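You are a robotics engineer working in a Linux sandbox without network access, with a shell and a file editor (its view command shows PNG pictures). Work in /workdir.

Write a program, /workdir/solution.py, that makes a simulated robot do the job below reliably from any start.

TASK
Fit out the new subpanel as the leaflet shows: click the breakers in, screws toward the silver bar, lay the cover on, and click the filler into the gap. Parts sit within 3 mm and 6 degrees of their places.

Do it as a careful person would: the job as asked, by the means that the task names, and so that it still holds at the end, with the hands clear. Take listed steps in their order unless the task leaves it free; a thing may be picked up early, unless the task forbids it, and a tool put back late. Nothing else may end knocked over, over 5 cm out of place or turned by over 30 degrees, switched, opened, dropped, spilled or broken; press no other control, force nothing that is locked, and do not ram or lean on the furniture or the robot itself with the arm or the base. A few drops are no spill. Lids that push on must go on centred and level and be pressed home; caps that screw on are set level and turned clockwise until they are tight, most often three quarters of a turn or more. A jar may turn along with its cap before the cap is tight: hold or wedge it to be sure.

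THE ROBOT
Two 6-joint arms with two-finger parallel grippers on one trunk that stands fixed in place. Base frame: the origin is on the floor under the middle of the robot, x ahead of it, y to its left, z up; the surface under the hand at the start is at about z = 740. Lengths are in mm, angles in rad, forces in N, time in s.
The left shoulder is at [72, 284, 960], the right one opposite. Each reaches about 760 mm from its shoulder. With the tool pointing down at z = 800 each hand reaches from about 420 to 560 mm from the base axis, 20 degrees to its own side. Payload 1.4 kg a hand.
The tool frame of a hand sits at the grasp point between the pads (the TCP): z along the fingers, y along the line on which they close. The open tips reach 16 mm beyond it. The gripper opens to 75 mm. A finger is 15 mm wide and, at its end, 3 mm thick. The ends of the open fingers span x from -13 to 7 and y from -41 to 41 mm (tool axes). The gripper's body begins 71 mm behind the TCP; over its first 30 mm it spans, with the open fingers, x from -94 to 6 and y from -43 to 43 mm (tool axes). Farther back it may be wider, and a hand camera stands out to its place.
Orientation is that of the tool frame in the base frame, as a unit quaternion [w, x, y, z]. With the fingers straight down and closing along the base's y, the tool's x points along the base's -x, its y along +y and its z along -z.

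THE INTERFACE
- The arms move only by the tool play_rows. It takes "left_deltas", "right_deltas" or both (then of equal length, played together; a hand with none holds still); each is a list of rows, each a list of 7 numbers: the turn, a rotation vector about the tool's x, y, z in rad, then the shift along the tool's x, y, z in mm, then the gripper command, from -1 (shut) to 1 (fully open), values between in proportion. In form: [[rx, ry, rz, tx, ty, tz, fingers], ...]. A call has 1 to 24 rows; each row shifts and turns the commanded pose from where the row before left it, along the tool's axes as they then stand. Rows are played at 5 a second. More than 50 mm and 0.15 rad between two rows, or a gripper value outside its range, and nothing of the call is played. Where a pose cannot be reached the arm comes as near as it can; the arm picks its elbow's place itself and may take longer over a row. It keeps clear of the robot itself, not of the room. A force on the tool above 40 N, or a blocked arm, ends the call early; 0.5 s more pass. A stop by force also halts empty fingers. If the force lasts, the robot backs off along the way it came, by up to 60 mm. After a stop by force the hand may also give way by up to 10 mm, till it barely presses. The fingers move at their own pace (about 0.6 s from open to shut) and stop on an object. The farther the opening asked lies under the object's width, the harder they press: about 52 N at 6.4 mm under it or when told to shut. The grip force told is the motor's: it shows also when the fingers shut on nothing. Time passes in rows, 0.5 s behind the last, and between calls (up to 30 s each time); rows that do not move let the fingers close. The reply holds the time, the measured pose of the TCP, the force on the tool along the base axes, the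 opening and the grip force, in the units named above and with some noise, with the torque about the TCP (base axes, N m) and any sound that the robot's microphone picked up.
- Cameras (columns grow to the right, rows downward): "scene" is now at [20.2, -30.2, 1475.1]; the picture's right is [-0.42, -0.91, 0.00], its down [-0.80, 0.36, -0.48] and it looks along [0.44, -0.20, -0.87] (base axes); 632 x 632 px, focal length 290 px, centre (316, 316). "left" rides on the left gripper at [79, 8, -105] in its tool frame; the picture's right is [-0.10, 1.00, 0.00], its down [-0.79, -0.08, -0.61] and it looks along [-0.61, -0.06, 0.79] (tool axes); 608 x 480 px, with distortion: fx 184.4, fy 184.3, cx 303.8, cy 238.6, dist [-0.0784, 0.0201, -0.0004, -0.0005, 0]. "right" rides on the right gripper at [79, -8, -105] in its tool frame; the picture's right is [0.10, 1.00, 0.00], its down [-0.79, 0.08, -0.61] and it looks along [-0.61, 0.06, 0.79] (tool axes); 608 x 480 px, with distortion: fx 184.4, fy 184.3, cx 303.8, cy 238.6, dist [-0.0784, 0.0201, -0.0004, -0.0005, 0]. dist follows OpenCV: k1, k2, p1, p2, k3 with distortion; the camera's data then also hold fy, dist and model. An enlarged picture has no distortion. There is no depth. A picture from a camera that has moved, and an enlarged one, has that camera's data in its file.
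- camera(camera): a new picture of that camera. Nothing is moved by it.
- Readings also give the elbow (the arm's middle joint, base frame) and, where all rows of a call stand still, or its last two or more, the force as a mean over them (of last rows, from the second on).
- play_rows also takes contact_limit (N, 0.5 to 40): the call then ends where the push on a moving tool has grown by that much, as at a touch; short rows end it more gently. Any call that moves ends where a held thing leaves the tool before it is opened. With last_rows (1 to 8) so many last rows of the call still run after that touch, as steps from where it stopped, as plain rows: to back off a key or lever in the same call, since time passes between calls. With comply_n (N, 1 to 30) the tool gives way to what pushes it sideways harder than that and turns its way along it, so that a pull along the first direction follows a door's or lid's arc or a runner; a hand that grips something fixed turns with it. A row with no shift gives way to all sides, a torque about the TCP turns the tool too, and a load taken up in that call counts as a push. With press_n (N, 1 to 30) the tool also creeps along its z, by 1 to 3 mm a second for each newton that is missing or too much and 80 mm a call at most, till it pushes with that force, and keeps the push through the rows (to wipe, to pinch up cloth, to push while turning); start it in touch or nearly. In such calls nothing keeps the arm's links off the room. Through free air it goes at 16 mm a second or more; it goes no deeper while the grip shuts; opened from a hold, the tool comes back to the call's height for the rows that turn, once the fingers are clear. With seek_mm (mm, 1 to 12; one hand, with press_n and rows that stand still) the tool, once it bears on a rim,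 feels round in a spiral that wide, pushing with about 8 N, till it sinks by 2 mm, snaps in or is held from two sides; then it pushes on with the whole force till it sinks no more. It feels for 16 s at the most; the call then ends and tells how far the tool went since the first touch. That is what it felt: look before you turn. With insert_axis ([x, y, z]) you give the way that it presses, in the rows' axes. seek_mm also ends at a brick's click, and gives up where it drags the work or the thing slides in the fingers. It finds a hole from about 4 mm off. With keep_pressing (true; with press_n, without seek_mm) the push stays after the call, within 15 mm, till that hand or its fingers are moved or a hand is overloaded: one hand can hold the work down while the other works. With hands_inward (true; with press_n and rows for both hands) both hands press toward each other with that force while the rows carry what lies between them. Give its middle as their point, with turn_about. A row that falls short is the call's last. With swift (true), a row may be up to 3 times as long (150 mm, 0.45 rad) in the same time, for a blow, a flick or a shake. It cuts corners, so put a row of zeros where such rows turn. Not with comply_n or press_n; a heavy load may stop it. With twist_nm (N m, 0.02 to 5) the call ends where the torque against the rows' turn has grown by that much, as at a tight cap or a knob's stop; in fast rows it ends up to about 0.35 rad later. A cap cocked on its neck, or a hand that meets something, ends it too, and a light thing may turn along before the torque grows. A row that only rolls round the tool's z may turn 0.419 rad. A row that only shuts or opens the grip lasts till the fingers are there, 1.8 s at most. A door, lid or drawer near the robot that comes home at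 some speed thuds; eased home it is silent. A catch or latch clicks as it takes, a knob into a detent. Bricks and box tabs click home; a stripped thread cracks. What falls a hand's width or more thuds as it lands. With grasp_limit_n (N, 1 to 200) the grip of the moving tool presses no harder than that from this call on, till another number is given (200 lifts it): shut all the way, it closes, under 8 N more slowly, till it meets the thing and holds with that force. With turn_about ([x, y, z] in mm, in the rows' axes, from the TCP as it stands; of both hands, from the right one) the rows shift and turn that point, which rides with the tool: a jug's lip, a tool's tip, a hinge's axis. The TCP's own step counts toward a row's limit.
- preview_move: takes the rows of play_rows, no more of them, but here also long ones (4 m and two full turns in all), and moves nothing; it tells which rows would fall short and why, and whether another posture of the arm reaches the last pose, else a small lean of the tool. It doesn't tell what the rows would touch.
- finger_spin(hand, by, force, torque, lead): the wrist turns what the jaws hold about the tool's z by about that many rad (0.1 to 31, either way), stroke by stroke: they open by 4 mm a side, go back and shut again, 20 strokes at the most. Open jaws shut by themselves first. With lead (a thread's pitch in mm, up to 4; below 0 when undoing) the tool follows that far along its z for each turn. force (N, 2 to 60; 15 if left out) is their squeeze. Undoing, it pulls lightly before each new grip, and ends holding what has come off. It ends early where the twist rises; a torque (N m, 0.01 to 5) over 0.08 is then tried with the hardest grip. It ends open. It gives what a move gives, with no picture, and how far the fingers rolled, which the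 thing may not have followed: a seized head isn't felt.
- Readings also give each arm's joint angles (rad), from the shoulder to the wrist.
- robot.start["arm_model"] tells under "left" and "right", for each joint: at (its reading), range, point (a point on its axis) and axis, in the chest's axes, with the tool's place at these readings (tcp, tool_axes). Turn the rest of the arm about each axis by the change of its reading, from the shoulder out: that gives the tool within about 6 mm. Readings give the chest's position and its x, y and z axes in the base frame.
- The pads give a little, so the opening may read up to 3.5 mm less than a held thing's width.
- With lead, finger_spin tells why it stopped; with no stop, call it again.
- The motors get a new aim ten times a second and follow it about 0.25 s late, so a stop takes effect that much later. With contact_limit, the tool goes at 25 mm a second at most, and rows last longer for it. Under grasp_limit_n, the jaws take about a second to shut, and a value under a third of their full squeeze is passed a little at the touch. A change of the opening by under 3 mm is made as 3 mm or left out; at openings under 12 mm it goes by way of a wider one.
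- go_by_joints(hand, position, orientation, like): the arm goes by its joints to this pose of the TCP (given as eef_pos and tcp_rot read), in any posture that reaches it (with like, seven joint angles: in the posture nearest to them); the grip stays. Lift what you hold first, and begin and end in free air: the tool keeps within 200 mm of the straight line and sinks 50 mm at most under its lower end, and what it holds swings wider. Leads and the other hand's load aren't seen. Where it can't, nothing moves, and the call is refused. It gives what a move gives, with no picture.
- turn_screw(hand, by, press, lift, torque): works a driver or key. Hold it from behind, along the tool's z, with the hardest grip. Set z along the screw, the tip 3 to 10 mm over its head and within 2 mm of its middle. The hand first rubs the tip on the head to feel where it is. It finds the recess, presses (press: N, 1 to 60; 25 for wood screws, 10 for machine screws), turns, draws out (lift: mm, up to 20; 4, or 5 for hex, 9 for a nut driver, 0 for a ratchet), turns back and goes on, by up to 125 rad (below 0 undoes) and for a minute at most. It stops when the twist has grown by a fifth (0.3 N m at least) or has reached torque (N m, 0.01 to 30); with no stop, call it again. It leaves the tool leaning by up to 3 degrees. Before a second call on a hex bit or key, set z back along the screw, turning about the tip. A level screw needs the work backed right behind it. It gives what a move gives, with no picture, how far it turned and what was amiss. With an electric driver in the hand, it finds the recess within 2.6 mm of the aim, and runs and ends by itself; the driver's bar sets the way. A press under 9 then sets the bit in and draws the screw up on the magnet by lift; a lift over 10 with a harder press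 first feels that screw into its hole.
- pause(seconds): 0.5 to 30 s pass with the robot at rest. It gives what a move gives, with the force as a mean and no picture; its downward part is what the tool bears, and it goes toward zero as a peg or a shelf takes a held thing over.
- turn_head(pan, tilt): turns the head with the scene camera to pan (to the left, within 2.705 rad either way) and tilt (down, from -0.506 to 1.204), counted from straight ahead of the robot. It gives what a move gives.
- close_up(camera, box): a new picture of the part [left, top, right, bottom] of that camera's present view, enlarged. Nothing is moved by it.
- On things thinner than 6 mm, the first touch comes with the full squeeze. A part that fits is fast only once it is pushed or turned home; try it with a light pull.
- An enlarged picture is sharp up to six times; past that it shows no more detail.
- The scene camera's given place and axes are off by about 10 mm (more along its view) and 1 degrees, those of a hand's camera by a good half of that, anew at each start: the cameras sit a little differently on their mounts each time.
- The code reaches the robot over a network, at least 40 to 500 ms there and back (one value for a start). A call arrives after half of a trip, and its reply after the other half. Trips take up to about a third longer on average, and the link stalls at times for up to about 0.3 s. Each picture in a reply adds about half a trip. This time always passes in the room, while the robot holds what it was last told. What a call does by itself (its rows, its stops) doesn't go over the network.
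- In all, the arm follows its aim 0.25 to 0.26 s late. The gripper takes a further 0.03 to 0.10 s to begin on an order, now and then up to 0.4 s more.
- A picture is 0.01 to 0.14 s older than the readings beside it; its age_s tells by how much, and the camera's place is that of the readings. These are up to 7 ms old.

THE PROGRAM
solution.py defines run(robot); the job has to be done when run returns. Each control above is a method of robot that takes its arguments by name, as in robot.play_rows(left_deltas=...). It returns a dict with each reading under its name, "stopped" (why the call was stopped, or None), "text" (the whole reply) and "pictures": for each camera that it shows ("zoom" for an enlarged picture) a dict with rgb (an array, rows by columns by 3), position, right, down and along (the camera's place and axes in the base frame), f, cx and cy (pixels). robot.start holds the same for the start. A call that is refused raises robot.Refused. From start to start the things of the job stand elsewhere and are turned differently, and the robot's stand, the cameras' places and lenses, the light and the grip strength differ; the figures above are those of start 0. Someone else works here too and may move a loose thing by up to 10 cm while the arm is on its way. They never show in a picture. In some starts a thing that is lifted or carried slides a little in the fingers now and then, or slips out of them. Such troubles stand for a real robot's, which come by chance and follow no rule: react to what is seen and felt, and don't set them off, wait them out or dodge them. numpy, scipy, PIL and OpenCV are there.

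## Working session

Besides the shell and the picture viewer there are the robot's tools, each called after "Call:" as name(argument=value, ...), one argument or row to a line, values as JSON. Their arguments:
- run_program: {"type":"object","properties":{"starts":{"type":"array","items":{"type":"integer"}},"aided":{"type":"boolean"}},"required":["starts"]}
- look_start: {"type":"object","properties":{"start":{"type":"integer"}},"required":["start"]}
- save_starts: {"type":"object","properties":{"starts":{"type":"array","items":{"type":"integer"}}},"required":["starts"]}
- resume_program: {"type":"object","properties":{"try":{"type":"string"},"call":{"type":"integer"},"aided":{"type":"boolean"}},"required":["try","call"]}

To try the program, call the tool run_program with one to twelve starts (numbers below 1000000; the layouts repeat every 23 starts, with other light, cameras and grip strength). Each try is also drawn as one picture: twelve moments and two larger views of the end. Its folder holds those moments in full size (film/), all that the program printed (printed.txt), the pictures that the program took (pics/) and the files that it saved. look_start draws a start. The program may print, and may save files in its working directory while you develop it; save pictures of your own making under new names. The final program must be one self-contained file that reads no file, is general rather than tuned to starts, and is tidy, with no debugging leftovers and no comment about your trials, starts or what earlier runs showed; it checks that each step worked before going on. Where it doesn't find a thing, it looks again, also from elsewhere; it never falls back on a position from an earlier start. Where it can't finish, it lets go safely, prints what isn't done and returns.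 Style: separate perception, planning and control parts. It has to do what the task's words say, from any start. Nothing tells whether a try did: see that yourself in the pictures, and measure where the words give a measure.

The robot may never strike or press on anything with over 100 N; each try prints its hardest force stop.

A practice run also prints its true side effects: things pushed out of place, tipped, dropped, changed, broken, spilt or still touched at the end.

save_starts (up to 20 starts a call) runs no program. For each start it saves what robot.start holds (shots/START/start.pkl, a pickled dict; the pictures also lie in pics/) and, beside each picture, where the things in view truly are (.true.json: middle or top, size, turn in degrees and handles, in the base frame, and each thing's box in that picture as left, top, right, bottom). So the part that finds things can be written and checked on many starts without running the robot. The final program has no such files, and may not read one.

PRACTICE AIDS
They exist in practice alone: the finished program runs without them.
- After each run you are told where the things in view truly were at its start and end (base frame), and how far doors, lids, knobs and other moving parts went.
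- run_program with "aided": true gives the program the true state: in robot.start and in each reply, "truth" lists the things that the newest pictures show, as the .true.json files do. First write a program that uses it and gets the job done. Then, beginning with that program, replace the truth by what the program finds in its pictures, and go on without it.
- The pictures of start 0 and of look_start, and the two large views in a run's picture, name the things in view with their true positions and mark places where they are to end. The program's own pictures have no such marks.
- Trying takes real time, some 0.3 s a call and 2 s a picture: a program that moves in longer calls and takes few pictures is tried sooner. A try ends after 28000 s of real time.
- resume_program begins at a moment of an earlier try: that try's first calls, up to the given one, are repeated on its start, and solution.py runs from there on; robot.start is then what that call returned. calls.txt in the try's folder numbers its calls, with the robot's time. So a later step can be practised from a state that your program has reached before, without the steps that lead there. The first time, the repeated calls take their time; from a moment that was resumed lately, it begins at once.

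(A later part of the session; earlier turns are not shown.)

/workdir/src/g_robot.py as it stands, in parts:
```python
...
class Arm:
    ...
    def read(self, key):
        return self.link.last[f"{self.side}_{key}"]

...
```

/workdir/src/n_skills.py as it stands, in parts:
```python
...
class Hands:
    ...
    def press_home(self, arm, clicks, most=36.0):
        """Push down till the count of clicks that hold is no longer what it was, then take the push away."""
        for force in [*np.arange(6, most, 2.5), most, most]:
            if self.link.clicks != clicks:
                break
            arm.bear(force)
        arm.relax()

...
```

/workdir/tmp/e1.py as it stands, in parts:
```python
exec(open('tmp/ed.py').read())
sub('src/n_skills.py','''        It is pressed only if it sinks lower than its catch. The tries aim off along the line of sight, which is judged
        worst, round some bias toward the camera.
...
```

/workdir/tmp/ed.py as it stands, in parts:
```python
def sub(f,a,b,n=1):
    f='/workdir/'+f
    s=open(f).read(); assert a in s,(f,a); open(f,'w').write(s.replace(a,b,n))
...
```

```bash
cd /workdir && cat src/d_parts.py src/e_hand.py src/i_plan.py; cat tmp/ck.py tmp/ed.py; cat tmp/dev.py
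```

```text
# ======================================================================================
# The parts of the job, each in its own frame (z up from its base)
# ======================================================================================

TABLE = 740.0
PITCH, HALF_FIN = 25.4, 0.5
SLOT_FLOOR, SLOT_LINE = 17.0, 15.0
SLOTS = np.arange(1, 11)
UPRIGHT, ON_SIDE, ON_END, UPSIDE_DOWN, ON_HANDLE = np.eye(3), rot_y(90), rot_x(90), rot_x(180), rot_y(129)
FILLER_RESTS = (UPRIGHT, ON_SIDE, UPSIDE_DOWN, ON_HANDLE)


def sym(half):
    return (-half, half)


def slot_x(number):
    return (number - 5.5) * PITCH


def resting(shape, R, spot=(0, 0)):
    """The pose in which a shape, turned by R, rests on the table with its middle over a spot."""
    middle, lowest = R @ shape.middle, (shape.corners @ R.T)[:, 2].min()
    return pose(R, [spot[0] - middle[0], spot[1] - middle[1], TABLE - lowest])


def levelled(shape, T):
    """The pose flat on the table that T is close to, or None."""
    up = np.round(T[2, :3])
    if np.abs(up).sum() != 1:
        return None
    level = resting(shape, T[:3, :3] @ rot(np.cross(up, T[2, :3])), apply(T, shape.middle))
    height = (apply(T, shape.middle) - apply(level, shape.middle))[2]
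    return level if gap(T, level)[1] < 4 and abs(height) < 12 else None


def tipped(shape, ups):
    """For each way that may be up in a shape's frame, the way that is up once it has rolled to rest on the table."""
    corners = shape.corners - np.average([b.middle for b in shape.blocks], 0, [b.half.prod() for b in shape.blocks])
    for _ in range(120):
        lowest = corners[(ups @ corners.T).argmin(1)]
        ups = unit(ups + 0.02 * unit(lowest - ups * np.sum(ups * lowest, 1, keepdims=True)))
    return ups


def panel_shape():
    """x runs from slot 1 to slot 10, y from the silver bar to the copper bar."""
    X, Y, H, wall = 152.9, 100.3, 69.0, 1.5
    blocks = [Block(sym(X), (-Y, wall - Y), (0, H)), Block(sym(X), (Y - wall, Y), (0, H)),
              Block((-X, wall - X), sym(Y), (0, H)), Block((X - wall, X), sym(Y), (0, H)),
              Block(sym(X), sym(Y), (0, 2), trust=0),
              Block(sym(132), (-28, 56), (2, SLOT_FLOOR), trust=0),
              Block(sym(131), (-30, -25.9), (2, 27), trust=0), Block(sym(131), (55.8, 60), (2, 27), trust=0),
              Block(sym(100.2), (-76.1, -64.1), (2, 15.2), trust=0.7)]
    blocks += [Block((x - 10.9, x + 10.9), (62.3, 85.9), (2, 27.2), trust=0.7) for x in (-40, 40)]
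    marks = patch(sym(125.2), (32.8, 51.1), SLOT_FLOOR + 0.1, tint=(3, 1, 0))
    for number in SLOTS:
        x = slot_x(number)
        marks += patch((x - 10.8, x + 10.8), (-14.1, 16), SLOT_FLOOR + 0.1, tint=(1, 1, 1))
        blocks.append(Block((x - HALF_FIN, x + HALF_FIN), (34.7, 49.2), (SLOT_FLOOR, 28.8), trust=0.6))
    return Shape(blocks, marks, 5.0)


def breaker_shape(half):
    """x across the poles, y from the screw end to the notched end."""
    blocks = [Block(sym(half), sym(38), (0, 52), bevel=(0.2, 1.2, 0.2)),
              Block(sym(half), sym(21), (52, 64), bevel=(0.4, 1.2, 0.2)),
              Block(sym(half - 6), (-7.4, 1.4), (64, 75), bevel=0.4)]
    marks = []
    for x in ([0] if half < 20 else sym(PITCH / 2)):
        marks += patch((x - 4.5, x + 4.5), -38.05, (29, 39), side=-1)
    return Shape(blocks, marks, 3.0)


def cover_shape():
    """Laid out like the panel beneath it."""
    X, near, far, wall, plate, top = 131.4, -8.9, 39.4, 1.5, 9.5, 21.3
    blocks = [Block(sym(157), (-105, near + wall), (0, plate)), Block(sym(157), (far - wall, 105), (0, plate)),
              Block((-157, wall - X), sym(105), (0, plate)), Block((X - wall, 157), sym(105), (0, plate)),
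              Block(sym(X), (near, near + wall), (plate, top)), Block(sym(X), (far - wall, far), (plate, top)),
              Block((-X, wall - X), (near, far), (plate, top)), Block((X - wall, X), (near, far), (plate, top))]
    return Shape(blocks, patch(sym(86), (-89, -27), plate + 0.1, tint=(1, 0.6, -1.5), trust=1.5), 5.0)


def filler_shape():
    """A plug, a flange with a chamfered crown, and a handle."""
    return Shape([Block(sym(12.3), sym(21.8), (0, 10), bevel=(1.7, 1.7, 0), trust=0.6),
                  Block(sym(12.4), sym(25.3), (10, 11.4)), Block(sym(11.65), sym(24.55), (11.4, 12.3), trust=0),
                  Block(sym(6), sym(13), (12.3, 19.8), bevel=0.4, trust=0.5)],
                 patch(sym(11.65), sym(24.55), 12.35, trust=0.6), 2.0)


def leaflet_shape():
    """The sheet lies in the plane z = 0, with its stand behind it."""
    return Shape([Block(sym(213), (0, 305), (-100, 0), trust=0)], patch(sym(213), (0, 305), 0.1, tint=(1, 1, 1)), 6.0)


def finger_outline(opening):
    """The fingers' outline as the hand's own camera sees it, in the tool frame."""
    line = np.array([(-45.6, 2.13, -34.76), (-16.27, 0.15, -2.26), (-5.81, -0.08, 8.32), (-1.94, -0.08, 11.88),
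                     (7.59, 0.04, 12.31), (7.96, 2.83, 13.19), (8.03, 7.83, -14.9), (8.3, 14.47, -31.33),
                     (7.74, 20.87, -45.55)]) + [0, opening / 2, 0]
    facing = np.array([0.6, 0, -0.8])
    marks = [(a * flip, b * flip, facing, 1.0, np.zeros(3))
             for flip in ([1, 1, 1], [1, -1, 1]) for a, b in zip(line, line[1:])]
    return Shape([Block(sym(1), sym(1), (500, 501), trust=0)], marks, 1.5)
# ======================================================================================
# The hand and the arm as spheres, for clearance
# ======================================================================================

OPEN = 75.0
TIP = 15.0
PAD = np.array([3.0, 0.0, TIP - 5])


def finger_back(z):
    """Where a finger's slanted edge lies along the tool's x."""
    return np.interp(z, (-52, -35, -2, 8, 14), (-92, -52, -18, -7, -3))


def finger_spheres():
    """x, y beyond the pad, z and radius of the spheres that fill one finger."""
    spheres = []
    for z in (13.5, 10.5, 7, 3, -2, -8, -15, -23, -32, -42, -52):
        radius = np.interp(z, (-52, -32, -15, 13.5), (13, 8, 4.5, 1.5))
        back = finger_back(z)
        count = int(np.ceil((8 - back - 2 * radius) / (1.6 * radius + 1))) + 1
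        spheres += [(x, radius, z, radius) for x in np.linspace(back + radius, 8 - radius, count)]
    return np.array(spheres)


FINGER = finger_spheres()
HAND_BODY = np.array([(x, y, -78, 13) for x in (-83, -57, -31, -5) for y in (-32, 0, 32)]
                     + [(-44, 0, -105, 33), (-80, 0, -100, 17), (-44, 0, -135, 35), (-44, 0, -178, 58)]
                     + [(x, 0, -112, 10) for x in (0, 20, 40, 60)] + [(86, 0, -111, 25)], float)
SIGHT_LINE = np.linspace([64, 0, -80, 9], [19, 0, -13, 3], 8)


def hand_spheres(opening):
    finger = FINGER + [0, opening / 2, 0, 0]
    return np.concatenate([finger, finger * [1, -1, 1, 1], HAND_BODY])


def link_spheres(skeleton):
    """Spheres along upper arm and forearm, and in the motor that juts out from the wrist, for a stack of skeletons."""
    shoulder, elbow, wrist = (skeleton[:, k, None] for k in range(3))
    t = np.linspace(0, 1, 5)[:, None]
    centres = [shoulder + t[2:-1] * (elbow - shoulder), elbow + t * (wrist - elbow), skeleton[:, 3:]]
    return np.concatenate(centres, 1), np.array([55, 55, 62, 52, 48, 48, 52, 42, 42], float)


def hand_solids(opening):
    """Convex solids that hold the fingers and their rail, as planes in the tool frame."""
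    finger = np.array([[0, -1, 0, 0.5], [1, 0, 0, 9], [0, 0, 1, 15], [0, 0, -1, 75],
                       [-0.62, 0, 0.78, 12.5], [0, 0.92, 0.39, 9]])
    finger[:, 3] += finger[:, 1] * opening / 2
    rail = Block((-100, 10), sym(max(45, opening / 2 + 30)), (-90, -58)).planes()
    return np.array([finger, finger * [1, -1, 1, 1], rail])
# ======================================================================================
# Planning: clearance and paths
# ======================================================================================

class Obstacles:
    """The table and a set of boxes above it."""

    def __init__(self, blocks):
        self.middles, self.halves, self.axes = (
            np.array([getattr(b, key) for b in blocks], np.float32) for key in ("middle", "half", "axes"))
        self.reach = np.einsum("bij,bj->bi", np.abs(self.axes), self.halves)

    def clearance(self, centres, radii, cap=30.0, table=True):
        """For each row of spheres the least room left, up to the cap."""
        room = np.full(centres.shape[:2], cap, np.float32)
        if table:
            room = np.minimum(room, centres[..., 2] - radii - TABLE)
        flat, room = centres.reshape(-1, 3).astype(np.float32), room.reshape(-1)
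        radii = np.broadcast_to(radii, centres.shape[:2]).reshape(-1)
        low, high = (flat - radii[:, None]).min(0) - cap, (flat + radii[:, None]).max(0) + cap
        for k in np.flatnonzero(((self.middles + self.reach > low) & (self.middles - self.reach < high)).all(1)):
            d = np.abs((flat - self.middles[k]) @ self.axes[k]) - self.halves[k]
            outside = np.maximum(d, 0)
            depth = np.sqrt(np.einsum("pi,pi->p", outside, outside)) + np.minimum(d.max(1), 0)
            room = np.minimum(room, depth - radii)
        return room.reshape(centres.shape[:2]).min(1)

    def room(self, poses, spheres, **options):
        """The same for spheres that ride with each of a stack of poses."""
        centres = spheres[:, :3] @ poses[:, :3, :3].transpose(0, 2, 1) + poses[:, None, :3, 3]
        return self.clearance(centres, spheres[:, 3], **options)


def filled(shape, size=14.0):
    """Spheres that fill a shape's blocks."""
    spheres = []
    for block in shape.blocks:
        radius = min(block.half.min(), size / 2)
        lines = [np.linspace(radius - h, h - radius, 1 + int(np.ceil(2 * (h - radius) / size))) for h in block.half]
        grid = np.stack(np.meshgrid(*lines), -1).reshape(-1, 3)
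        spheres.append(np.column_stack([block.middle + grid @ block.axes.T, np.full(len(grid), radius)]))
    return np.concatenate(spheres)


def joint_line(a, b, step=0.06):
    return a + np.linspace(0, 1, 2 + int(np.abs(b - a).max() / step))[:, None] * (b - a)


def find_path(arm, obstacles, spheres, goal, rng, skip=0, margin=14.0):
    """Tool poses along straight lines in joint space to the goal, or None. The most direct routes may be skipped."""
    start, end = arm.solve(np.array([arm.pose(), goal]))[0]

    def room(line):
        poses = arm.place(line)
        links, radii = link_spheres(arm.solve(poses)[3])
        return np.minimum(obstacles.room(poses, spheres), obstacles.clearance(links, radii))

    ends = np.array([start, end])
    tips, slack = arm.place(ends)[:, :3, 3], room(ends) - 1.5
    if slack[1] < -8 or gap(arm.place(end), goal)[0] > 20 or arm.kin.spare_turn(end) < -0.15:
        return None

    def clear(a, b):
        line = joint_line(a, b, 0.03)
        away = np.linalg.norm(arm.place(line)[:, None, :3, 3] - tips, axis=-1)
        return (room(line) >= np.minimum((slack + 0.15 * away).min(1), margin)).all()

    def lifted(q, amount):
        q = q + amount * np.array([0, -0.45, 0.1, 0.05, 0, 0])
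        return np.clip(q + max(q[2] - 2.15, 0) * np.array([0, 0.4, -1, 0.4, 0, 0]), *(arm.kin.limits + [0.25, -0.25]).T)

    routes = [[]] + [[lifted(start, a), lifted(end, a)] for a in (0.3, 0.6, 1.0, 1.5)]
    for k in range(150):
        spread = np.array([0.1, 0.15, 0.25, 0.25, 0.2, 0.3]) * (0.4 + k / 75)
        routes.append([lifted(q + rng.normal(size=6) * spread, rng.uniform(0.2, 1.5)) for q in ends])
    for route in routes[skip:]:
        stops = [start, *route, end]
        if all(clear(a, b) for a, b in zip(stops, stops[1:])):
            line = np.concatenate([joint_line(a, b, 0.09)[1:] for a, b in zip(stops, stops[1:])])
            return [*arm.place(line[:-1]), goal]
    return None
import types,sys,pickle
exec(open('/workdir/tmp/lib.py').read())
m=types.ModuleType('sol'); m.__dict__.update(globals()); sys.modules['sol']=m
def ck(p):
    job,_=pickle.load(open('/workdir/runs/'+p,'rb')); job.site.routers.clear(); job.site.all_holds.clear(); return job
Site.top_grip=0.5
def sub(f,a,b,n=1):
    f='/workdir/'+f
    s=open(f).read(); assert a in s,(f,a); open(f,'w').write(s.replace(a,b,n))
def between(f,a,b,new):
    f='/workdir/'+f
    s=open(f).read(); i=s.index(a); j=len(s) if b is None else s.index(b,i+1); open(f,'w').write(s[:i]+new+s[j:])
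import pickle,time,os,sys,types,traceback,functools
np.set_printoptions(precision=1,suppress=True,linewidth=200)
CFG=dict(resume=None,stop=None)
_S=dict(n=0,calls=0,job=None,t0=time.time(),tag='')
_F=[]
def log(*a):
    if not _F: _F.append(open('log.txt','w'))
    _print('[%d %.0f]'%(_S['calls'],_S['job'].link.last['time'] if _S['job'] else 0),*a,file=_F[0],flush=True)
import builtins
_print=builtins.print
def print(*a): log('PRINT',*a); _print('[%d]'%_S['calls'],*[str(x)[:110] for x in a])
_call=Link.call
def call(self,name,**k):
    r=_call(self,name,**k); _S['calls']+=1
    if name=='play_rows':
        side='left' if 'left_deltas' in k else 'right'
        heard=[l for l in r['text'].split('\n') if l.startswith('heard')]
        if (r['stopped'] and 'as much as' not in r['stopped']) or heard: log('   !',side,r['stopped'],heard,r[side+'_force'],r[side+'_finger_gap'])
    return r
Link.call=call
_bf=Eyes.best_fit
def best_fit(self,view,shape,T,spread,pivot,solids,slides=()):
    fit=_bf(self,view,shape,T,spread,pivot,solids,slides); _S['fit']=fit
    if view.width<1000:
        _S['n']+=1
        im=(255*(view.rgb/255.)**.7).astype(np.uint8).copy()
        for p in Edges(view,shape,fit.T,3,solids).pixels: cv2.circle(im,tuple(np.round(p*16).astype(int)),12,(0,255,0),-1,cv2.LINE_AA,4)
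        cv2.putText(im,'#%d %s %.2f'%(_S['n'],_S['tag'],fit.score),(5,18),0,.6,(255,0,0),2)
        cv2.imwrite('n%03d.jpg'%_S['n'],im[:,:,::-1],[1,80])
    _S['txt']='#%d sc %.2f least %.2f merit %.2f moved %s %.1fdeg'%(_S['n'],fit.score,fit.quality,fit.merit,twist_between(T,fit.T,pivot)[:3],gap(T,fit.T)[1])
    return fit
Eyes.best_fit=best_fit
_look=Eyes.look
def truth_of(thing,p):
    t=_S['job'].link.last.get('truth')
    if not t: return ''
    t=t['things'] if isinstance(t,dict) else t
    t=[x for x in t if 'centre' in x and (thing.kind.split()[0] in x['name'] if thing.kind!='panel' else x['name']=='new subpanel')]
    if not t: return ' T:unseen'
    x=min(t,key=lambda x:np.linalg.norm(np.array(x['centre'])-p)); d=np.array(x['centre'])-p
    return ' T:%s tilt%s'%(d[:2].round(),x['tilt']) if np.linalg.norm(d[:2])>14 else ''
def look(self,sensor,thing,view=None,least=0.4):
    _S['tag']=thing.kind; v=_look(self,sensor,thing,view,least); x=''
    if isinstance(thing,Breaker):
        x='sure %.1f %.2f'%(thing.sure_of_ends,thing.sure_of_nose)
        if v is not None and isinstance(sensor,Arm):
            m=colour_misfits(v,thing.shape,thing.T,self.screens(sensor,v,thing)); x+=' col '+' '.join('%s%.1f'%(k[0],m[k]) for k in m)
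    log('    look',getattr(sensor,'side','head'),thing.kind,_S['txt'],x,truth_of(thing,thing.middle) if isinstance(sensor,Arm) else '','' if v is not None else 'FAILED'); return v
Eyes.look=look
_lih=Eyes.look_in_hand
def lih(self,arm,view=None,doubt=1.0):
    _S['tag']='hand '+arm.load.kind; v=_lih(self,arm,view,doubt); D=inv(arm.grasp.T)@inv(arm.hold)
    log('    inhand',_S['txt'],'off nominal',D[:3,3],np.degrees(rotvec(D[:3,:3])),'' if v is not None else 'FAILED'); return v
Eyes.look_in_hand=lih
def desc(g):
    if abs(g.T[0,1])>.9 and g.width>20: return 'W%s/%d'%(g.T[1:3,2].round(1),g.area)
    d=g.T[:3,2]; return ('N%+.0f'%np.degrees(np.arctan2(-d[0]-d[1],-d[2])) if g.width<51 else 'H')+'/%d'%g.area
def wrap_(cls,name,before=None,after=None):
    f=getattr(cls,name)
    def g(self,*a,**k):
        if before: before(self,*a,**k)
        r=f(self,*a,**k)
        if after: after(self,r,*a,**k)
        return r
    setattr(cls,name,g)
wrap_(Hands,'pick',lambda s,a,p,g:log('  pick',a.side,p.kind,desc(g),p.middle))
wrap_(Hands,'let_down',lambda s,a,P:(_S.pop('seat',0),None)[1] or log('  set_down',a.side,apply(P,a.load.shape.middle),P[2,:3]))
wrap_(Hands,'push',lambda s,t,a,dr,tools,e:log('  drag' if dr else '  push',a.side,t.kind,t.middle,'->',apply(e,t.shape.middle),'at',apply(inv(t.T),apply(tools[1],PAD))),lambda s,r,t,*a:log('  pushed to',t.middle,'%.0f'%heading(t.T[:3,0])))
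wrap_(Hands,'install',lambda s,a,seat,*r:(_S.update(seat=seat),log('  install',a.side,a.load.kind,desc(a.grasp))))
def rel(a): 
    D=inv(_S['job'].site.panel.T@_S['seat'])@a.pose()@a.hold; return '%s %s'%(D[:3,3],np.degrees(rotvec(D[:3,:3])))
wrap_(Hands,'sight',None,lambda s,r,a,seat:log('    rel',rel(a)))
wrap_(Hands,'lower_into',None,lambda s,r,a,*x:log('    lowered',rel(a),'F',a.read('force')))
wrap_(Hands,'press_home',None,lambda s,r,a,*x:log('    pressed',s.link.clicks,rel(a) if a.load else '','F',a.read('force')))
wrap_(Hands,'press_again',lambda s,a,g,seat:log('  press_again',a.side,desc(g),seat[:3,3]))
wrap_(Arm,'feel_down',None,lambda s,r,*a:log('    feel left %.1f'%r,s.read('force')))
wrap_(Arm,'bear',None,lambda s,r,f:log('      bear %.1f'%f,s.read('force'),s.read('wrist_torque'),rel(s) if s.load is not None and 'seat' in _S else ''))
wrap_(Job,'look_near',lambda s,p:log('  look_near',p))
wrap_(Arm,'set_opening',None,lambda s,r,o:log('    opening %.0f ->'%o,s.read('finger_gap'),s.read('force')))
wrap_(Job,'look_for_fallen',lambda s,t,p:(_S.update(hunted=t),log('  look_for_fallen',t.kind,t.lost_near)))
_finds=Hunt.finds
def finds(self,seats):
    t0=time.time(); job=_S['job']; r=_finds(self,seats); _S['n']+=1; kind=_S['hunted'].kind
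    t=job.link.last.get('truth') or []; t=t['things'] if isinstance(t,dict) else t; t=[x for x in t if 'centre' in x and kind.split()[0] in x['name']]
    v=self.change.view
    pickle.dump(dict(rgb=self.view.rgb,f=self.view.f,centre=self.view.centre,cam=self.view.T,kind=kind,solids=self.solids,spot=self.spot,truth=t,seats=seats,map=(self.change.map*127).astype(np.int8),plan=(v.f,v.centre,v.T),
        blocks=[(b.low,b.high,x.T@b.frame) for x in job.site.placed() for b in x.shape.blocks],found=r),open('h%03d.pkl'%_S['n'],'wb'))
    im=(255*(self.view.rgb/255.)**.7).astype(np.uint8).copy()
    for fs,c in zip(r,((0,255,0),)):
        for p in Edges(self.view,self.shape,fs[1],3,self.solids).pixels: cv2.circle(im,tuple(np.round(p*16).astype(int)),12,c,-1,cv2.LINE_AA,4)
    cv2.imwrite('n%03d.jpg'%_S['n'],im[:,:,::-1],[1,80])
    t=min(t,key=lambda x:np.linalg.norm(np.array(x['centre'])-self.spot),default=None)
    log('    hunt #%d %.0fs'%(_S['n'],time.time()-t0),self.spot[:2].round(),t and 'T:%s t%.0f'%(np.round(t['centre']),t['tilt']),*['| %.2f %s t%.0f'%(w,apply(T,self.shape.middle).round(),np.degrees(np.arccos(T[2,2]))) for w,T in r[:3]]); return r
Hunt.finds=finds
wrap_(Eyes,'choose',lambda s,a,t,f:_S.update(tag='choose'),lambda s,r,a,t,f:log('    choose',r is not None,t.middle,'t%.0f'%np.degrees(np.arccos(min(t.T[2,2],1))),t.astray))
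_follow=Arm.follow
def follow(self,poses,step=40.,turn=7.,**k):
    r=_follow(self,poses,step,turn,**k)
    if len(poses) and step>=40:
        d,a=gap(self.pose(),poses[-1])
        if d>8 or a>3: log('    path end error %.1f mm %.1f deg'%(d,a),self.side,poses[0][:3,3],poses[-1][:3,3],self.pose()[:3,3],len(poses),self.joints().round(2).tolist(),[l for l in self.link.last['text'].split('\n') if not l.startswith(('left','right','chest','head','time'))])
    return r
Arm.follow=follow
_cm=calibrate_mount
def calibrate_mount(arm):
    r=_cm(arm); log('  mount',arm.side,r,(arm.mount-arm.mount_told)[:3,3],'%.1f'%gap(arm.mount,arm.mount_told)[1]); return r
def _module():
    m=types.ModuleType('sol'); m.__dict__.update(globals()); sys.modules['sol']=m
    for c in list(globals().values()):
        if isinstance(c,type) and c.__module__==__name__: c.__module__='sol'
def save(job,name):
    _module(); r=job.link.robot; job.link.robot=None; [os.remove(f) for f in os.listdir('.') if f.startswith('ck_secure')]; job.link.last.pop('pictures',None)
    pickle.dump((job,_S['calls']),open(name,'wb')); job.link.robot=r
class Stop(Exception): pass
_att=Job.attempt
def attempt(self,step,*a):
    name=step.__name__+''.join('%g'%x for x in a if np.isscalar(x))
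    if self.slots and name in ('prepare','make_panel_handy','choose_order'): return True
    log('STEP',name,'real %.0f'%(time.time()-_S['t0'])); save(self,'ck_%s.pkl'%name)
    if name==CFG['stop']: raise Stop
    return _att(self,step,*a)
Job.attempt=attempt
wrap_(Job,'look_round',None,lambda s,r:log('  survey',[(t.kind[:3],t.middle[:2].round().astype(int).tolist()) for t in s.site.placed()]))
def run(robot):
    if CFG.get('main'): _S['job']=job=Job(robot); return CFG['main'](job)
    if isinstance(CFG['resume'],list):
        when=lambda p:[float(l.split()[1][:-1]) for l in open('/workdir/runs/'+p.split('/')[0]+'/log.txt') if 'STEP '+p.split('ck_')[1][:-4]+' ' in l][-1]
        CFG['resume']=min(CFG['resume'],key=lambda p:abs(when(p)-robot.start['time']))
    if CFG['resume']:
        _module(); job,_S['calls']=pickle.load(open('/workdir/runs/'+CFG['resume'],'rb')); job.link.robot=robot; job.link.last.update(robot.start); job.site.routers.clear()
    else: job=Job(robot)
    _S['job']=job
    try: job.run(); print('FINISHED real %.0f'%(time.time()-_S['t0']))
    except Stop: log('stopped')
    except Exception: log(traceback.format_exc()); _print(traceback.format_exc()[-500:]); save(job,'ck_fail.pkl')
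wrap_(Arm,'settle',None,lambda s,r,T,*a:r or log('    SETTLE blocked',s.side,(s.pose()-T)[:3,3],s.read('force')))
```

```bash
cd /workdir && cp -r src tmp/src_v3b && python - <<'P'
exec(open('tmp/ed.py').read())
sub('src/n_skills.py','''        """Push down till the count of clicks that hold is no longer what it was, then take the push away."""
        for force in [*np.arange(6, most, 2.5), most, most]:
            if self.link.clicks != clicks:
                break
''','''        """Push down till one more click holds or things come apart, then take the push away."""
        for force in [*np.arange(6, most, 2.5), most, most]:
            if not clicks - 1 <= self.link.clicks <= clicks:
                break
''')
P
grep -n "pop" runs/07[5-9]*/log.txt runs/080*/log.txt | head -30; grep -n -A45 "install" runs/080_start55/log.txt | grep -v "look\|inhand" | sed -n 1,10p; ls runs | tail -30
```

```text
runs/080_start55/log.txt:689:[1020 1143]    ! right None ['heard: pop'] [-1.4, -0.6, 2.1] 57.4
runs/080_start55/log.txt:932:[1468 1632]    ! right None ['heard: pop'] [2.0, -0.1, -0.1] 58.4
runs/080_start70/log.txt:227:[457 616]    ! right None ['heard: pop'] [2.6, 1.5, 8.6] 41.1
runs/080_start70/log.txt:246:[489 648]    ! right None ['heard: pop'] [-5.5, -3.2, 1.2] 41.0
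runs/080_start70/log.txt:267:[519 678]    ! right None ['heard: pop'] [-5.5, -3.9, 5.3] 41.0
runs/080_start74/log.txt:115:[222 284]    ! right None ['heard: pop'] [0.5, 0.2, 0.8] 41.0
runs/080_start74/log.txt:135:[250 309]    ! right None ['heard: pop'] [-7.3, -0.9, -0.7] 41.0
runs/080_start74/log.txt:139:[252 311]    ! right None ['heard: pop'] [3.7, 0.1, 8.9] 41.0
80:[171 244]   install right double N+45/204
83-[181 259]     feel left -1.2 [3.2, 1.0, -2.8]
86-[183 260]     rel [ 0.5  0.4 41.1] [ 0.2 -0.3 -0.1]
87-[187 265]     feel left 0.1 [-6.5, -1.9, -0.4]
90-[189 266]     rel [ 0.4  0.1 15.8] [-0.  -0.  -0.3]
91-[197 273]     feel left 1.0 [-3.9, -2.0, 0.4]
92-[197 273]     lowered [-0.1 -0.2  1.1] [-0.1  0.3 -0. ] F [-3.9, -2.0, 0.4]
93-[198 274]       bear 6.0 [2.8, 0.4, 3.0] [-0.12, 0.01, -0.05] [-0.7 -1.4 -0.2] [0.2 0.5 0.6]
94-[199 274]       bear 8.5 [-0.8, -0.5, 6.4] [-0.06, -0.02, 0.03] [-0.1 -1.5 -1.6] [-0.2  0.5  0.3]
95-[200 275]       bear 11.0 [0.6, -1.1, 7.9] [-0.12, -0.07, -0.06] [-0.3 -2.  -2.3] [-0.4  0.4  0.3]
074_start52
075_start40
076_start33
077_start35
077_start36
077_start37
077_start38
077_start41
077_start43
077_start44
077_start45
077_start62
077_start63
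077_start65
077_start75
078_start55
078_start56
078_start57
078_start69
078_start70
078_start71
078_start72
078_start73
078_start74
078_start76
078_start77
079_start74
080_start55
080_start70
080_start74
```

```bash
cd /workdir && grep -h "Setback\|held up" runs/078_start55/printed.txt | head -20; grep -c . runs/078_start55/calls.txt; grep -n "pop\|snap" runs/078_start55/calls.txt | cut -c1-220 | head -40
```

```text
Setback: the double does not go into its seat
Setback: the right arm was held up
Setback: the right arm was held up
Setback: the right arm was held up
Setback: the right arm was held up
Setback: the right arm was held up
Setback: the right arm was held up
Setback: the filler is not where it was
1777
```

```bash
cd /workdir && sed -n 660,700p runs/080_start55/log.txt | cut -c1-170; echo ......; sed -n 205,275p runs/080_start70/log.txt | grep -v "look \|inhand" | cut -c1-170
```

```text
[976 1084]   pick right ground fault N+45/171 [451.3 123.5 752.6]
[982 1102]     look right ground fault #127 sc 0.83 least 0.83 merit 0.81 moved [-4.3 -0.5  1.1] 1.3deg sure 4.0 0.40 col t4.8 f4.5 g0.0 d5.0  
[985 1105]     look right ground fault #128 sc 0.62 least 0.62 merit 0.62 moved [-0.7  0.7 -0.5] 0.4deg sure 4.2 0.40 col t3.5 f3.7 g1.3 d4.2  
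[987 1108]     opening 0 -> 41.6 [0.4, 0.7, 1.1]
[989 1109]     inhand #129 sc 0.66 least 0.66 merit 0.66 moved [-0.2 -0.1  0.2] 0.5deg off nominal [-0.   0.1  0.3] [-0.1  0.5  0.1] 
[989 1109]   install right ground fault N+45/171
[992 1117]     look right panel #130 sc 0.83 least 0.83 merit 0.82 moved [ 1.9 -0.7 -1.2] 0.7deg   
[993 1117]     inhand #131 sc 0.81 least 0.81 merit 0.81 moved [ 0.2 -0.1  0.3] 0.7deg off nominal [-0.2 -0.1  0.6] [-0.6  0.4 -0.3] 
[997 1123]     feel left -0.1 [0.2, 0.5, -0.1]
[998 1123]     look right panel #132 sc 0.80 least 0.80 merit 0.79 moved [-0.7  0.2 -0.5] 0.1deg   
[998 1123]     inhand #133 sc 0.85 least 0.85 merit 0.85 moved [ 0.  0. -0.] 0.1deg off nominal [-0.2 -0.1  0.6] [-0.8  0.5 -0.4] 
[998 1123]     rel [ 4.3  0.2 42.3] [-0.3 -0.2  0.2]
[1002 1128]     feel left 0.4 [-0.6, 0.4, 0.1]
[1003 1128]     look right panel #134 sc 0.76 least 0.76 merit 0.76 moved [-0.3  0.7  0.2] 0.2deg   
[1003 1128]     inhand #135 sc 0.84 least 0.84 merit 0.84 moved [ 0.  -0.1  0.1] 0.1deg off nominal [-0.3 -0.1  0.7] [-0.7  0.4 -0.3] 
[1003 1128]     rel [ 2.5 -0.3 16.4] [-0.1 -0.  -0.1]
[1010 1134]     feel left 0.9 [-2.8, 0.2, 1.5]
[1010 1134]     lowered [ 0.6 -0.3  1. ] [-0.2  0.2  0.2] F [-2.8, 0.2, 1.5]
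[1011 1135]       bear 6.0 [2.7, -3.0, 3.7] [-0.27, 0.0, -0.12] [-0.7 -1.2  0.6] [-0.2  0.8 -0.1]
[1012 1136]       bear 8.5 [-1.3, 0.3, 7.8] [-0.1, 0.01, -0.05] [ 1.3 -0.6 -0.4] [-0.3  0.6 -0.5]
[1013 1136]       bear 11.0 [4.4, -2.2, 7.5] [-0.21, -0.02, -0.04] [ 0.7 -1.2 -1.2] [-0.7  1.  -0.3]
[1014 1137]       bear 13.5 [-0.4, -1.7, 9.6] [0.03, 0.02, 0.03] [ 1.5 -1.1 -2. ] [-1.3  1.  -1. ]
[1015 1138]       bear 16.0 [3.9, -1.1, 11.8] [0.03, 0.05, 0.15] [ 1.5 -1.5 -2.3] [-1.4  1.3 -1.1]
[1016 1139]    ! right None ['heard: snap'] [-2.5, 0.1, 15.3] 41.6
[1016 1139]       bear 18.5 [-2.5, 0.1, 15.3] [-0.36, -0.35, -0.31] [ 3.7 -1.  -3.6] [-1.2  1.3 -1.3]
[1017 1140]       bear 0.0 [-8.1, 0.2, 7.0] [0.65, -0.36, -0.51] [ 1.9 -0.8 -2.1] [-0.8  0.9 -0.9]
[1018 1140]       bear -1.0 [2.4, 0.0, 5.0] [0.32, 0.0, -0.19] [ 0.3 -1.3 -1.1] [-0.7  1.  -0.5]
[1019 1141]       bear -1.0 [1.4, 0.6, -1.9] [0.49, -0.26, -0.49] [1.1 0.1 0.5] [-0.7  0.8 -0.6]
[1019 1141]     pressed 3 [1.1 0.1 0.5] [-0.7  0.8 -0.6] F [1.4, 0.6, -1.9]
[1020 1143]    ! right None ['heard: pop'] [-1.4, -0.6, 2.1] 57.4
[1020 1143]     opening 58 -> 57.4 [-1.4, -0.6, 2.1]
[1021 1145] STEP secure real 859
[1021 1145]   press_again right N+45/171 [-12.7  15.   16.2]
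[1023 1146]     look right panel #136 sc 0.83 least 0.83 merit 0.83 moved [ 1.2 -2.7 -0.1] 0.5deg   
[1026 1148]     look right panel #137 sc 0.81 least 0.81 merit 0.80 moved [-1.3  1.9 -0.6] 0.2deg   
[1033 1155]     opening 0 -> 41.6 [-2.4, 0.1, 2.4]
[1034 1156]       bear 6.0 [2.4, -1.1, 4.1] [-0.13, -0.01, -0.06] 
[1035 1157]       bear 8.5 [-4.0, -1.1, 5.3] [0.1, -0.08, 0.07] 
[1036 1158]       bear 11.0 [2.9, -2.2, 9.0] [-0.23, -0.03, -0.12] 
[1037 1158]       bear 13.5 [-1.9, 0.2, 11.0] [-0.12, 0.01, -0.04] 
[1038 1159]       bear 16.0 [-0.7, -1.1, 13.4] [-0.15, -0.07, -0.11] 
......
[410 562]       bear 1.5 [1.1, 2.8, 5.3] [0.1, -0.04, -0.09] 
[411 564]     opening 58 -> 57.4 [-0.6, 1.7, 4.2]
[413 566]   pick right fifteen N-45/105 [ 318.3 -206.2  777.5]
[426 583]     opening 0 -> 41.1 [-3.9, 0.4, 0.4]
[428 585]   install right fifteen N-45/105
[437 598]     feel left 0.9 [-6.4, -3.2, -0.5]
[439 598]     rel [-2.1 -0.2 41. ] [-0.3  0.  -0. ]
[444 605]     feel left -1.1 [-3.7, -2.1, -0.7]
[446 606]     rel [-2.4 -1.1 16.8] [-0.1 -0.2 -0. ]
[455 614]     feel left 0.2 [6.4, 3.6, 0.8]
[455 614]     lowered [0.1 0.4 0.2] [ 0.2 -0.4  0. ] F [6.4, 3.6, 0.8]
[456 615]       bear 6.0 [-1.8, -2.1, 5.8] [0.19, 0.07, 0.1] [-0.2 -0.  -0.8] [ 0.2 -0.2  0.1]
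[457 616]    ! right None ['heard: pop'] [2.6, 1.5, 8.6] 41.1
[457 616]       bear 8.5 [2.6, 1.5, 8.6] [-0.11, 0.18, 0.02] [-0.5  0.  -1.3] [ 0.4 -0.2  0.1]
[458 617]       bear 0.0 [-9.2, -4.6, -0.1] [0.06, 0.12, 0.01] [-0.6 -1.5  0.3] [ 0.3 -0.2 -0. ]
[459 618]    ! right None ['heard: snap'] [0.9, -0.5, 2.8] 41.0
[459 618]       bear -1.0 [0.9, -0.5, 2.8] [0.06, 0.03, -0.03] [-0.4  0.9 -0.2] [ 0.8 -0.1  0.1]
[460 619]       bear -1.0 [0.2, -0.3, -1.0] [0.12, -0.01, 0.05] [-0.2  0.6  0.5] [ 0.6 -0.2  0. ]
[460 619]     pressed 2 [-0.2  0.6  0.5] [ 0.6 -0.2  0. ] F [0.2, -0.3, -1.0]
[461 620]       bear -7.0 [-6.5, -4.7, -1.8] [0.11, -0.08, 0.01] [0.7 0.7 2.9] [ 0.5 -0.3 -0.3]
[462 621]       bear -7.0 [1.7, 0.4, -2.1] [-0.05, 0.0, 0.01] [0.4 3.9 5.3] [ 1.4 -0.4 -0.7]
[471 632]     feel left 0.3 [-4.2, -1.9, -1.2]
[472 632]     rel [-4.8 -1.6 42.4] [-0.2  0.2  0.1]
[477 638]     feel left -1.5 [-7.4, -3.8, -0.9]
[479 639]     rel [-3.1 -2.1 16.7] [ 0.1 -0.1 -0.3]
[489 648]    ! right None ['heard: pop'] [-5.5, -3.2, 1.2] 41.0
[489 648]     feel left 0.1 [-5.5, -3.2, 1.2]
[489 648]     lowered [-1.  -0.1  0.1] [ 0.3 -0.1  0.3] F [-5.5, -3.2, 1.2]
[490 649]    ! right None ['heard: snap'] [7.8, 3.9, 1.8] 41.0
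[490 649]       bear 0.0 [7.8, 3.9, 1.8] [-0.03, -0.05, 0.02] [-0.6  1.5  0.3] [ 0.4 -0.5  0.1]
[491 650]       bear -1.0 [3.7, 2.6, -0.7] [0.04, 0.1, -0.03] [-0.8 -1.   1.4] [-0.2 -0.5  0.1]
[491 650]     pressed 2 [-0.8 -1.   1.4] [-0.2 -0.5  0.1] F [3.7, 2.6, -0.7]
[492 651]       bear -7.0 [-2.4, -1.3, -2.4] [0.05, 0.05, 0.09] [-0.1 -2.8  5.4] [-0.1 -0.7  0.2]
[493 652]       bear -7.0 [3.8, 0.9, -1.4] [-0.05, 0.08, 0.05] [ 2.  -5.2 10.1] [-0.9 -1.1  0. ]
[502 663]     feel left 0.6 [-1.2, -1.5, 0.9]
[504 664]     rel [-1.2  0.4 40.7] [ 0.   0.1 -0.5]
[508 669]     feel left 0.0 [-0.2, -0.2, 0.8]
[509 669]     rel [-0.8  0.2 16.4] [-0.   0.   0.2]
[518 677]     feel left 0.3 [1.4, -1.2, 2.0]
[518 677]     lowered [0.6 1.5 0.3] [ 0.3 -0.3  0.2] F [1.4, -1.2, 2.0]
[519 678]    ! right None ['heard: pop'] [-5.5, -3.9, 5.3] 41.0
[519 678]       bear 6.0 [-5.5, -3.9, 5.3] [-0.02, 0.05, 0.01] [ 0.1  0.4 -1. ] [ 0.6 -0.1  0.1]
[520 679]       bear 0.0 [4.3, 3.0, 3.1] [-0.01, 0.01, 0.02] [0.7 1.9 0.1] [ 0.7 -0.2 -0.1]
[521 680]       bear -1.0 [-7.9, -3.8, -1.8] [0.08, -0.04, -0.02] [-0.2 -0.1  2. ] [ 0.4 -0.1 -0.2]
[521 680]     pressed 1 [-0.2 -0.1  2. ] [ 0.4 -0.1 -0.2] F [-7.9, -3.8, -1.8]
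[522 681]       bear -7.0 [4.0, 1.6, -1.9] [0.0, -0.06, 0.07] [1.2 2.2 2.7] [ 0.5 -0.3 -0.1]
[523 682]       bear -7.0 [-7.4, -4.6, -1.3] [0.02, -0.03, 0.04] [ 1.3 -2.3  8.7] [ 0.1 -0.2 -0.2]
```

```bash
cd /workdir && grep  "install\|pressed\|PRINT\|STEP\|  ! " runs/080_start55/log.txt | cut -c1-150 | head -70
```

```text
[0 0] STEP prepare real 0
[31 56] STEP make_panel_handy real 49
[143 208] STEP choose_order real 138
[143 208] STEP fit_breaker1.5 real 139
[171 244]   install right double N+45/204
[216 289]     pressed 0 [ 2.7  1.  -0. ] [-0.5 -1.6  0.9] F [0.8, 0.7, 2.3]
[261 329]     pressed 0 [ 2.4  1.  -1.4] [-0.3 -2.   0.4] F [-0.5, 1.5, 0.9]
[307 370]     pressed 0 [ 1.4  0.3 -0.2] [-0.1 -1.5  1. ] F [-0.5, 0.2, 0.8]
[355 412]     pressed 0 [ 1.8  0.2 -0.8] [ 0.2 -1.1  0.8] F [-5.8, -1.6, 3.7]
[397 449]    ! right stopped in row 1 (right hand): the force on the tool passed its limit at 40 N (the readings are from after the stop); the command
[398 452] PRINT Setback: the right arm was held up
[410 459]   install right double N+45/204
[449 500]    ! right stopped in row 1 (right hand): the force on the tool passed its limit at 40 N (the readings are from after the stop); the command
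[450 502] PRINT Setback: the right arm was held up
[463 514]   install right double N+45/204
[502 557]    ! right stopped in row 1 (right hand): the arm was blocked; the commanded pose is now the measured one [] [-2.1, -0.8, 5.0] 41.6
[503 560] PRINT Setback: the right arm was held up
[516 569]   install right double N+45/204
[559 611]    ! right stopped in row 1 (right hand): the arm was blocked; the commanded pose is now the measured one [] [-2.3, -0.8, 7.1] 41.9
[560 614] PRINT Setback: the right arm was held up
[572 621]   install right double N+45/204
[611 662]    ! right stopped in row 1 (right hand): the force on the tool passed its limit at 40 N (the readings are from after the stop); the command
[612 665] PRINT Setback: the right arm was held up
[625 676]   install right double N+45/204
[667 721]    ! right stopped in row 1 (right hand): the arm was blocked; the commanded pose is now the measured one [] [-0.8, 0.0, 5.4] 41.9
[668 723] PRINT Setback: the right arm was held up
[681 732]   install right double N+45/204
[726 778]     pressed 0 [ 2.9  1.5 -0.9] [ 0.  -1.   0.5] F [-1.3, 0.4, 2.5]
[765 813]    ! right stopped in row 1 (right hand): the arm was blocked; the commanded pose is now the measured one [] [-1.9, 0.4, 6.2] 41.9
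[766 816] PRINT Setback: the right arm was held up
[766 816] STEP fit_breaker3 real 638
[838 928]   install right twenty N+45/171
[869 961]    ! right None ['heard: snap'] [-3.5, 0.7, 16.2] 41.2
[872 963]     pressed 1 [ 0.3 -0.8 -0.5] [-0.1  0.5  0.1] F [2.4, 0.4, 0.5]
[874 967] STEP secure real 738
[874 967] STEP fit_breaker4 real 738
[900 997]   install right fifteen N+45/171
[933 1034]    ! right None ['heard: snap'] [-2.6, -0.1, 16.2] 41.6
[936 1036]     pressed 2 [ 0.6 -0.2 -0.6] [-0.4  1.1 -0.5] F [-0.8, 0.3, -1.2]
[938 1040] STEP secure real 790
[938 1040] STEP fit_breaker5 real 790
[989 1109]   install right ground fault N+45/171
[1016 1139]    ! right None ['heard: snap'] [-2.5, 0.1, 15.3] 41.6
[1019 1141]     pressed 3 [1.1 0.1 0.5] [-0.7  0.8 -0.6] F [1.4, 0.6, -1.9]
[1020 1143]    ! right None ['heard: pop'] [-1.4, -0.6, 2.1] 57.4
[1021 1145] STEP secure real 859
[1039 1160]    ! right None ['heard: snap'] [-1.9, 1.9, 15.8] 41.6
[1042 1163]     pressed 3  F [-3.4, 0.0, 0.6]
[1044 1166] STEP fit_breaker6 real 873
[1096 1228]   install right twenty N+45/171
[1129 1262]    ! right None ['heard: snap'] [-2.3, 0.4, 17.5] 41.6
[1133 1266]     pressed 4 [ 1.   0.9 -0.2] [-0.2  1.2 -0.5] F [-4.2, 0.2, -0.8]
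[1135 1269] STEP secure real 938
[1135 1269] STEP fit_breaker8 real 938
[1159 1298]   install right fifteen N+24/138
[1189 1332]    ! right None ['heard: snap'] [1.4, 0.2, 11.4] 41.6
[1191 1333]     pressed 5 [-2.1 -2.4 -0.4] [-0.6  0.7 -0.5] F [-6.5, -0.2, 0.6]
[1193 1337] STEP secure real 983
[1193 1337] STEP fit_breaker9 real 983
[1247 1393]   install right fifteen N+12/138
[1305 1452]    ! right None ['heard: snap'] [0.7, -1.3, 17.2] 41.2
[1310 1456]     pressed 6 [-1.6 -2.4 -1.6] [-0.6  0.2  0.5] F [0.2, -0.6, 1.6]
[1312 1460] STEP secure real 1067
[1312 1460] STEP fit_breaker10 real 1067
[1431 1593]   install right twenty N+12/138
[1465 1629]    ! right None ['heard: snap'] [-1.4, -0.9, 14.3] 41.2
[1467 1630]     pressed 7 [ 1.7  1.1 -1.4] [ 0.2  0.3 -0.6] F [-4.9, 0.1, -1.3]
[1468 1632]    ! right None ['heard: pop'] [2.0, -0.1, -0.1] 58.4
[1469 1634]    ! right None ['heard: snap'] [1.4, 0.7, -2.5] 58.4
[1469 1634] STEP secure real 1176
```

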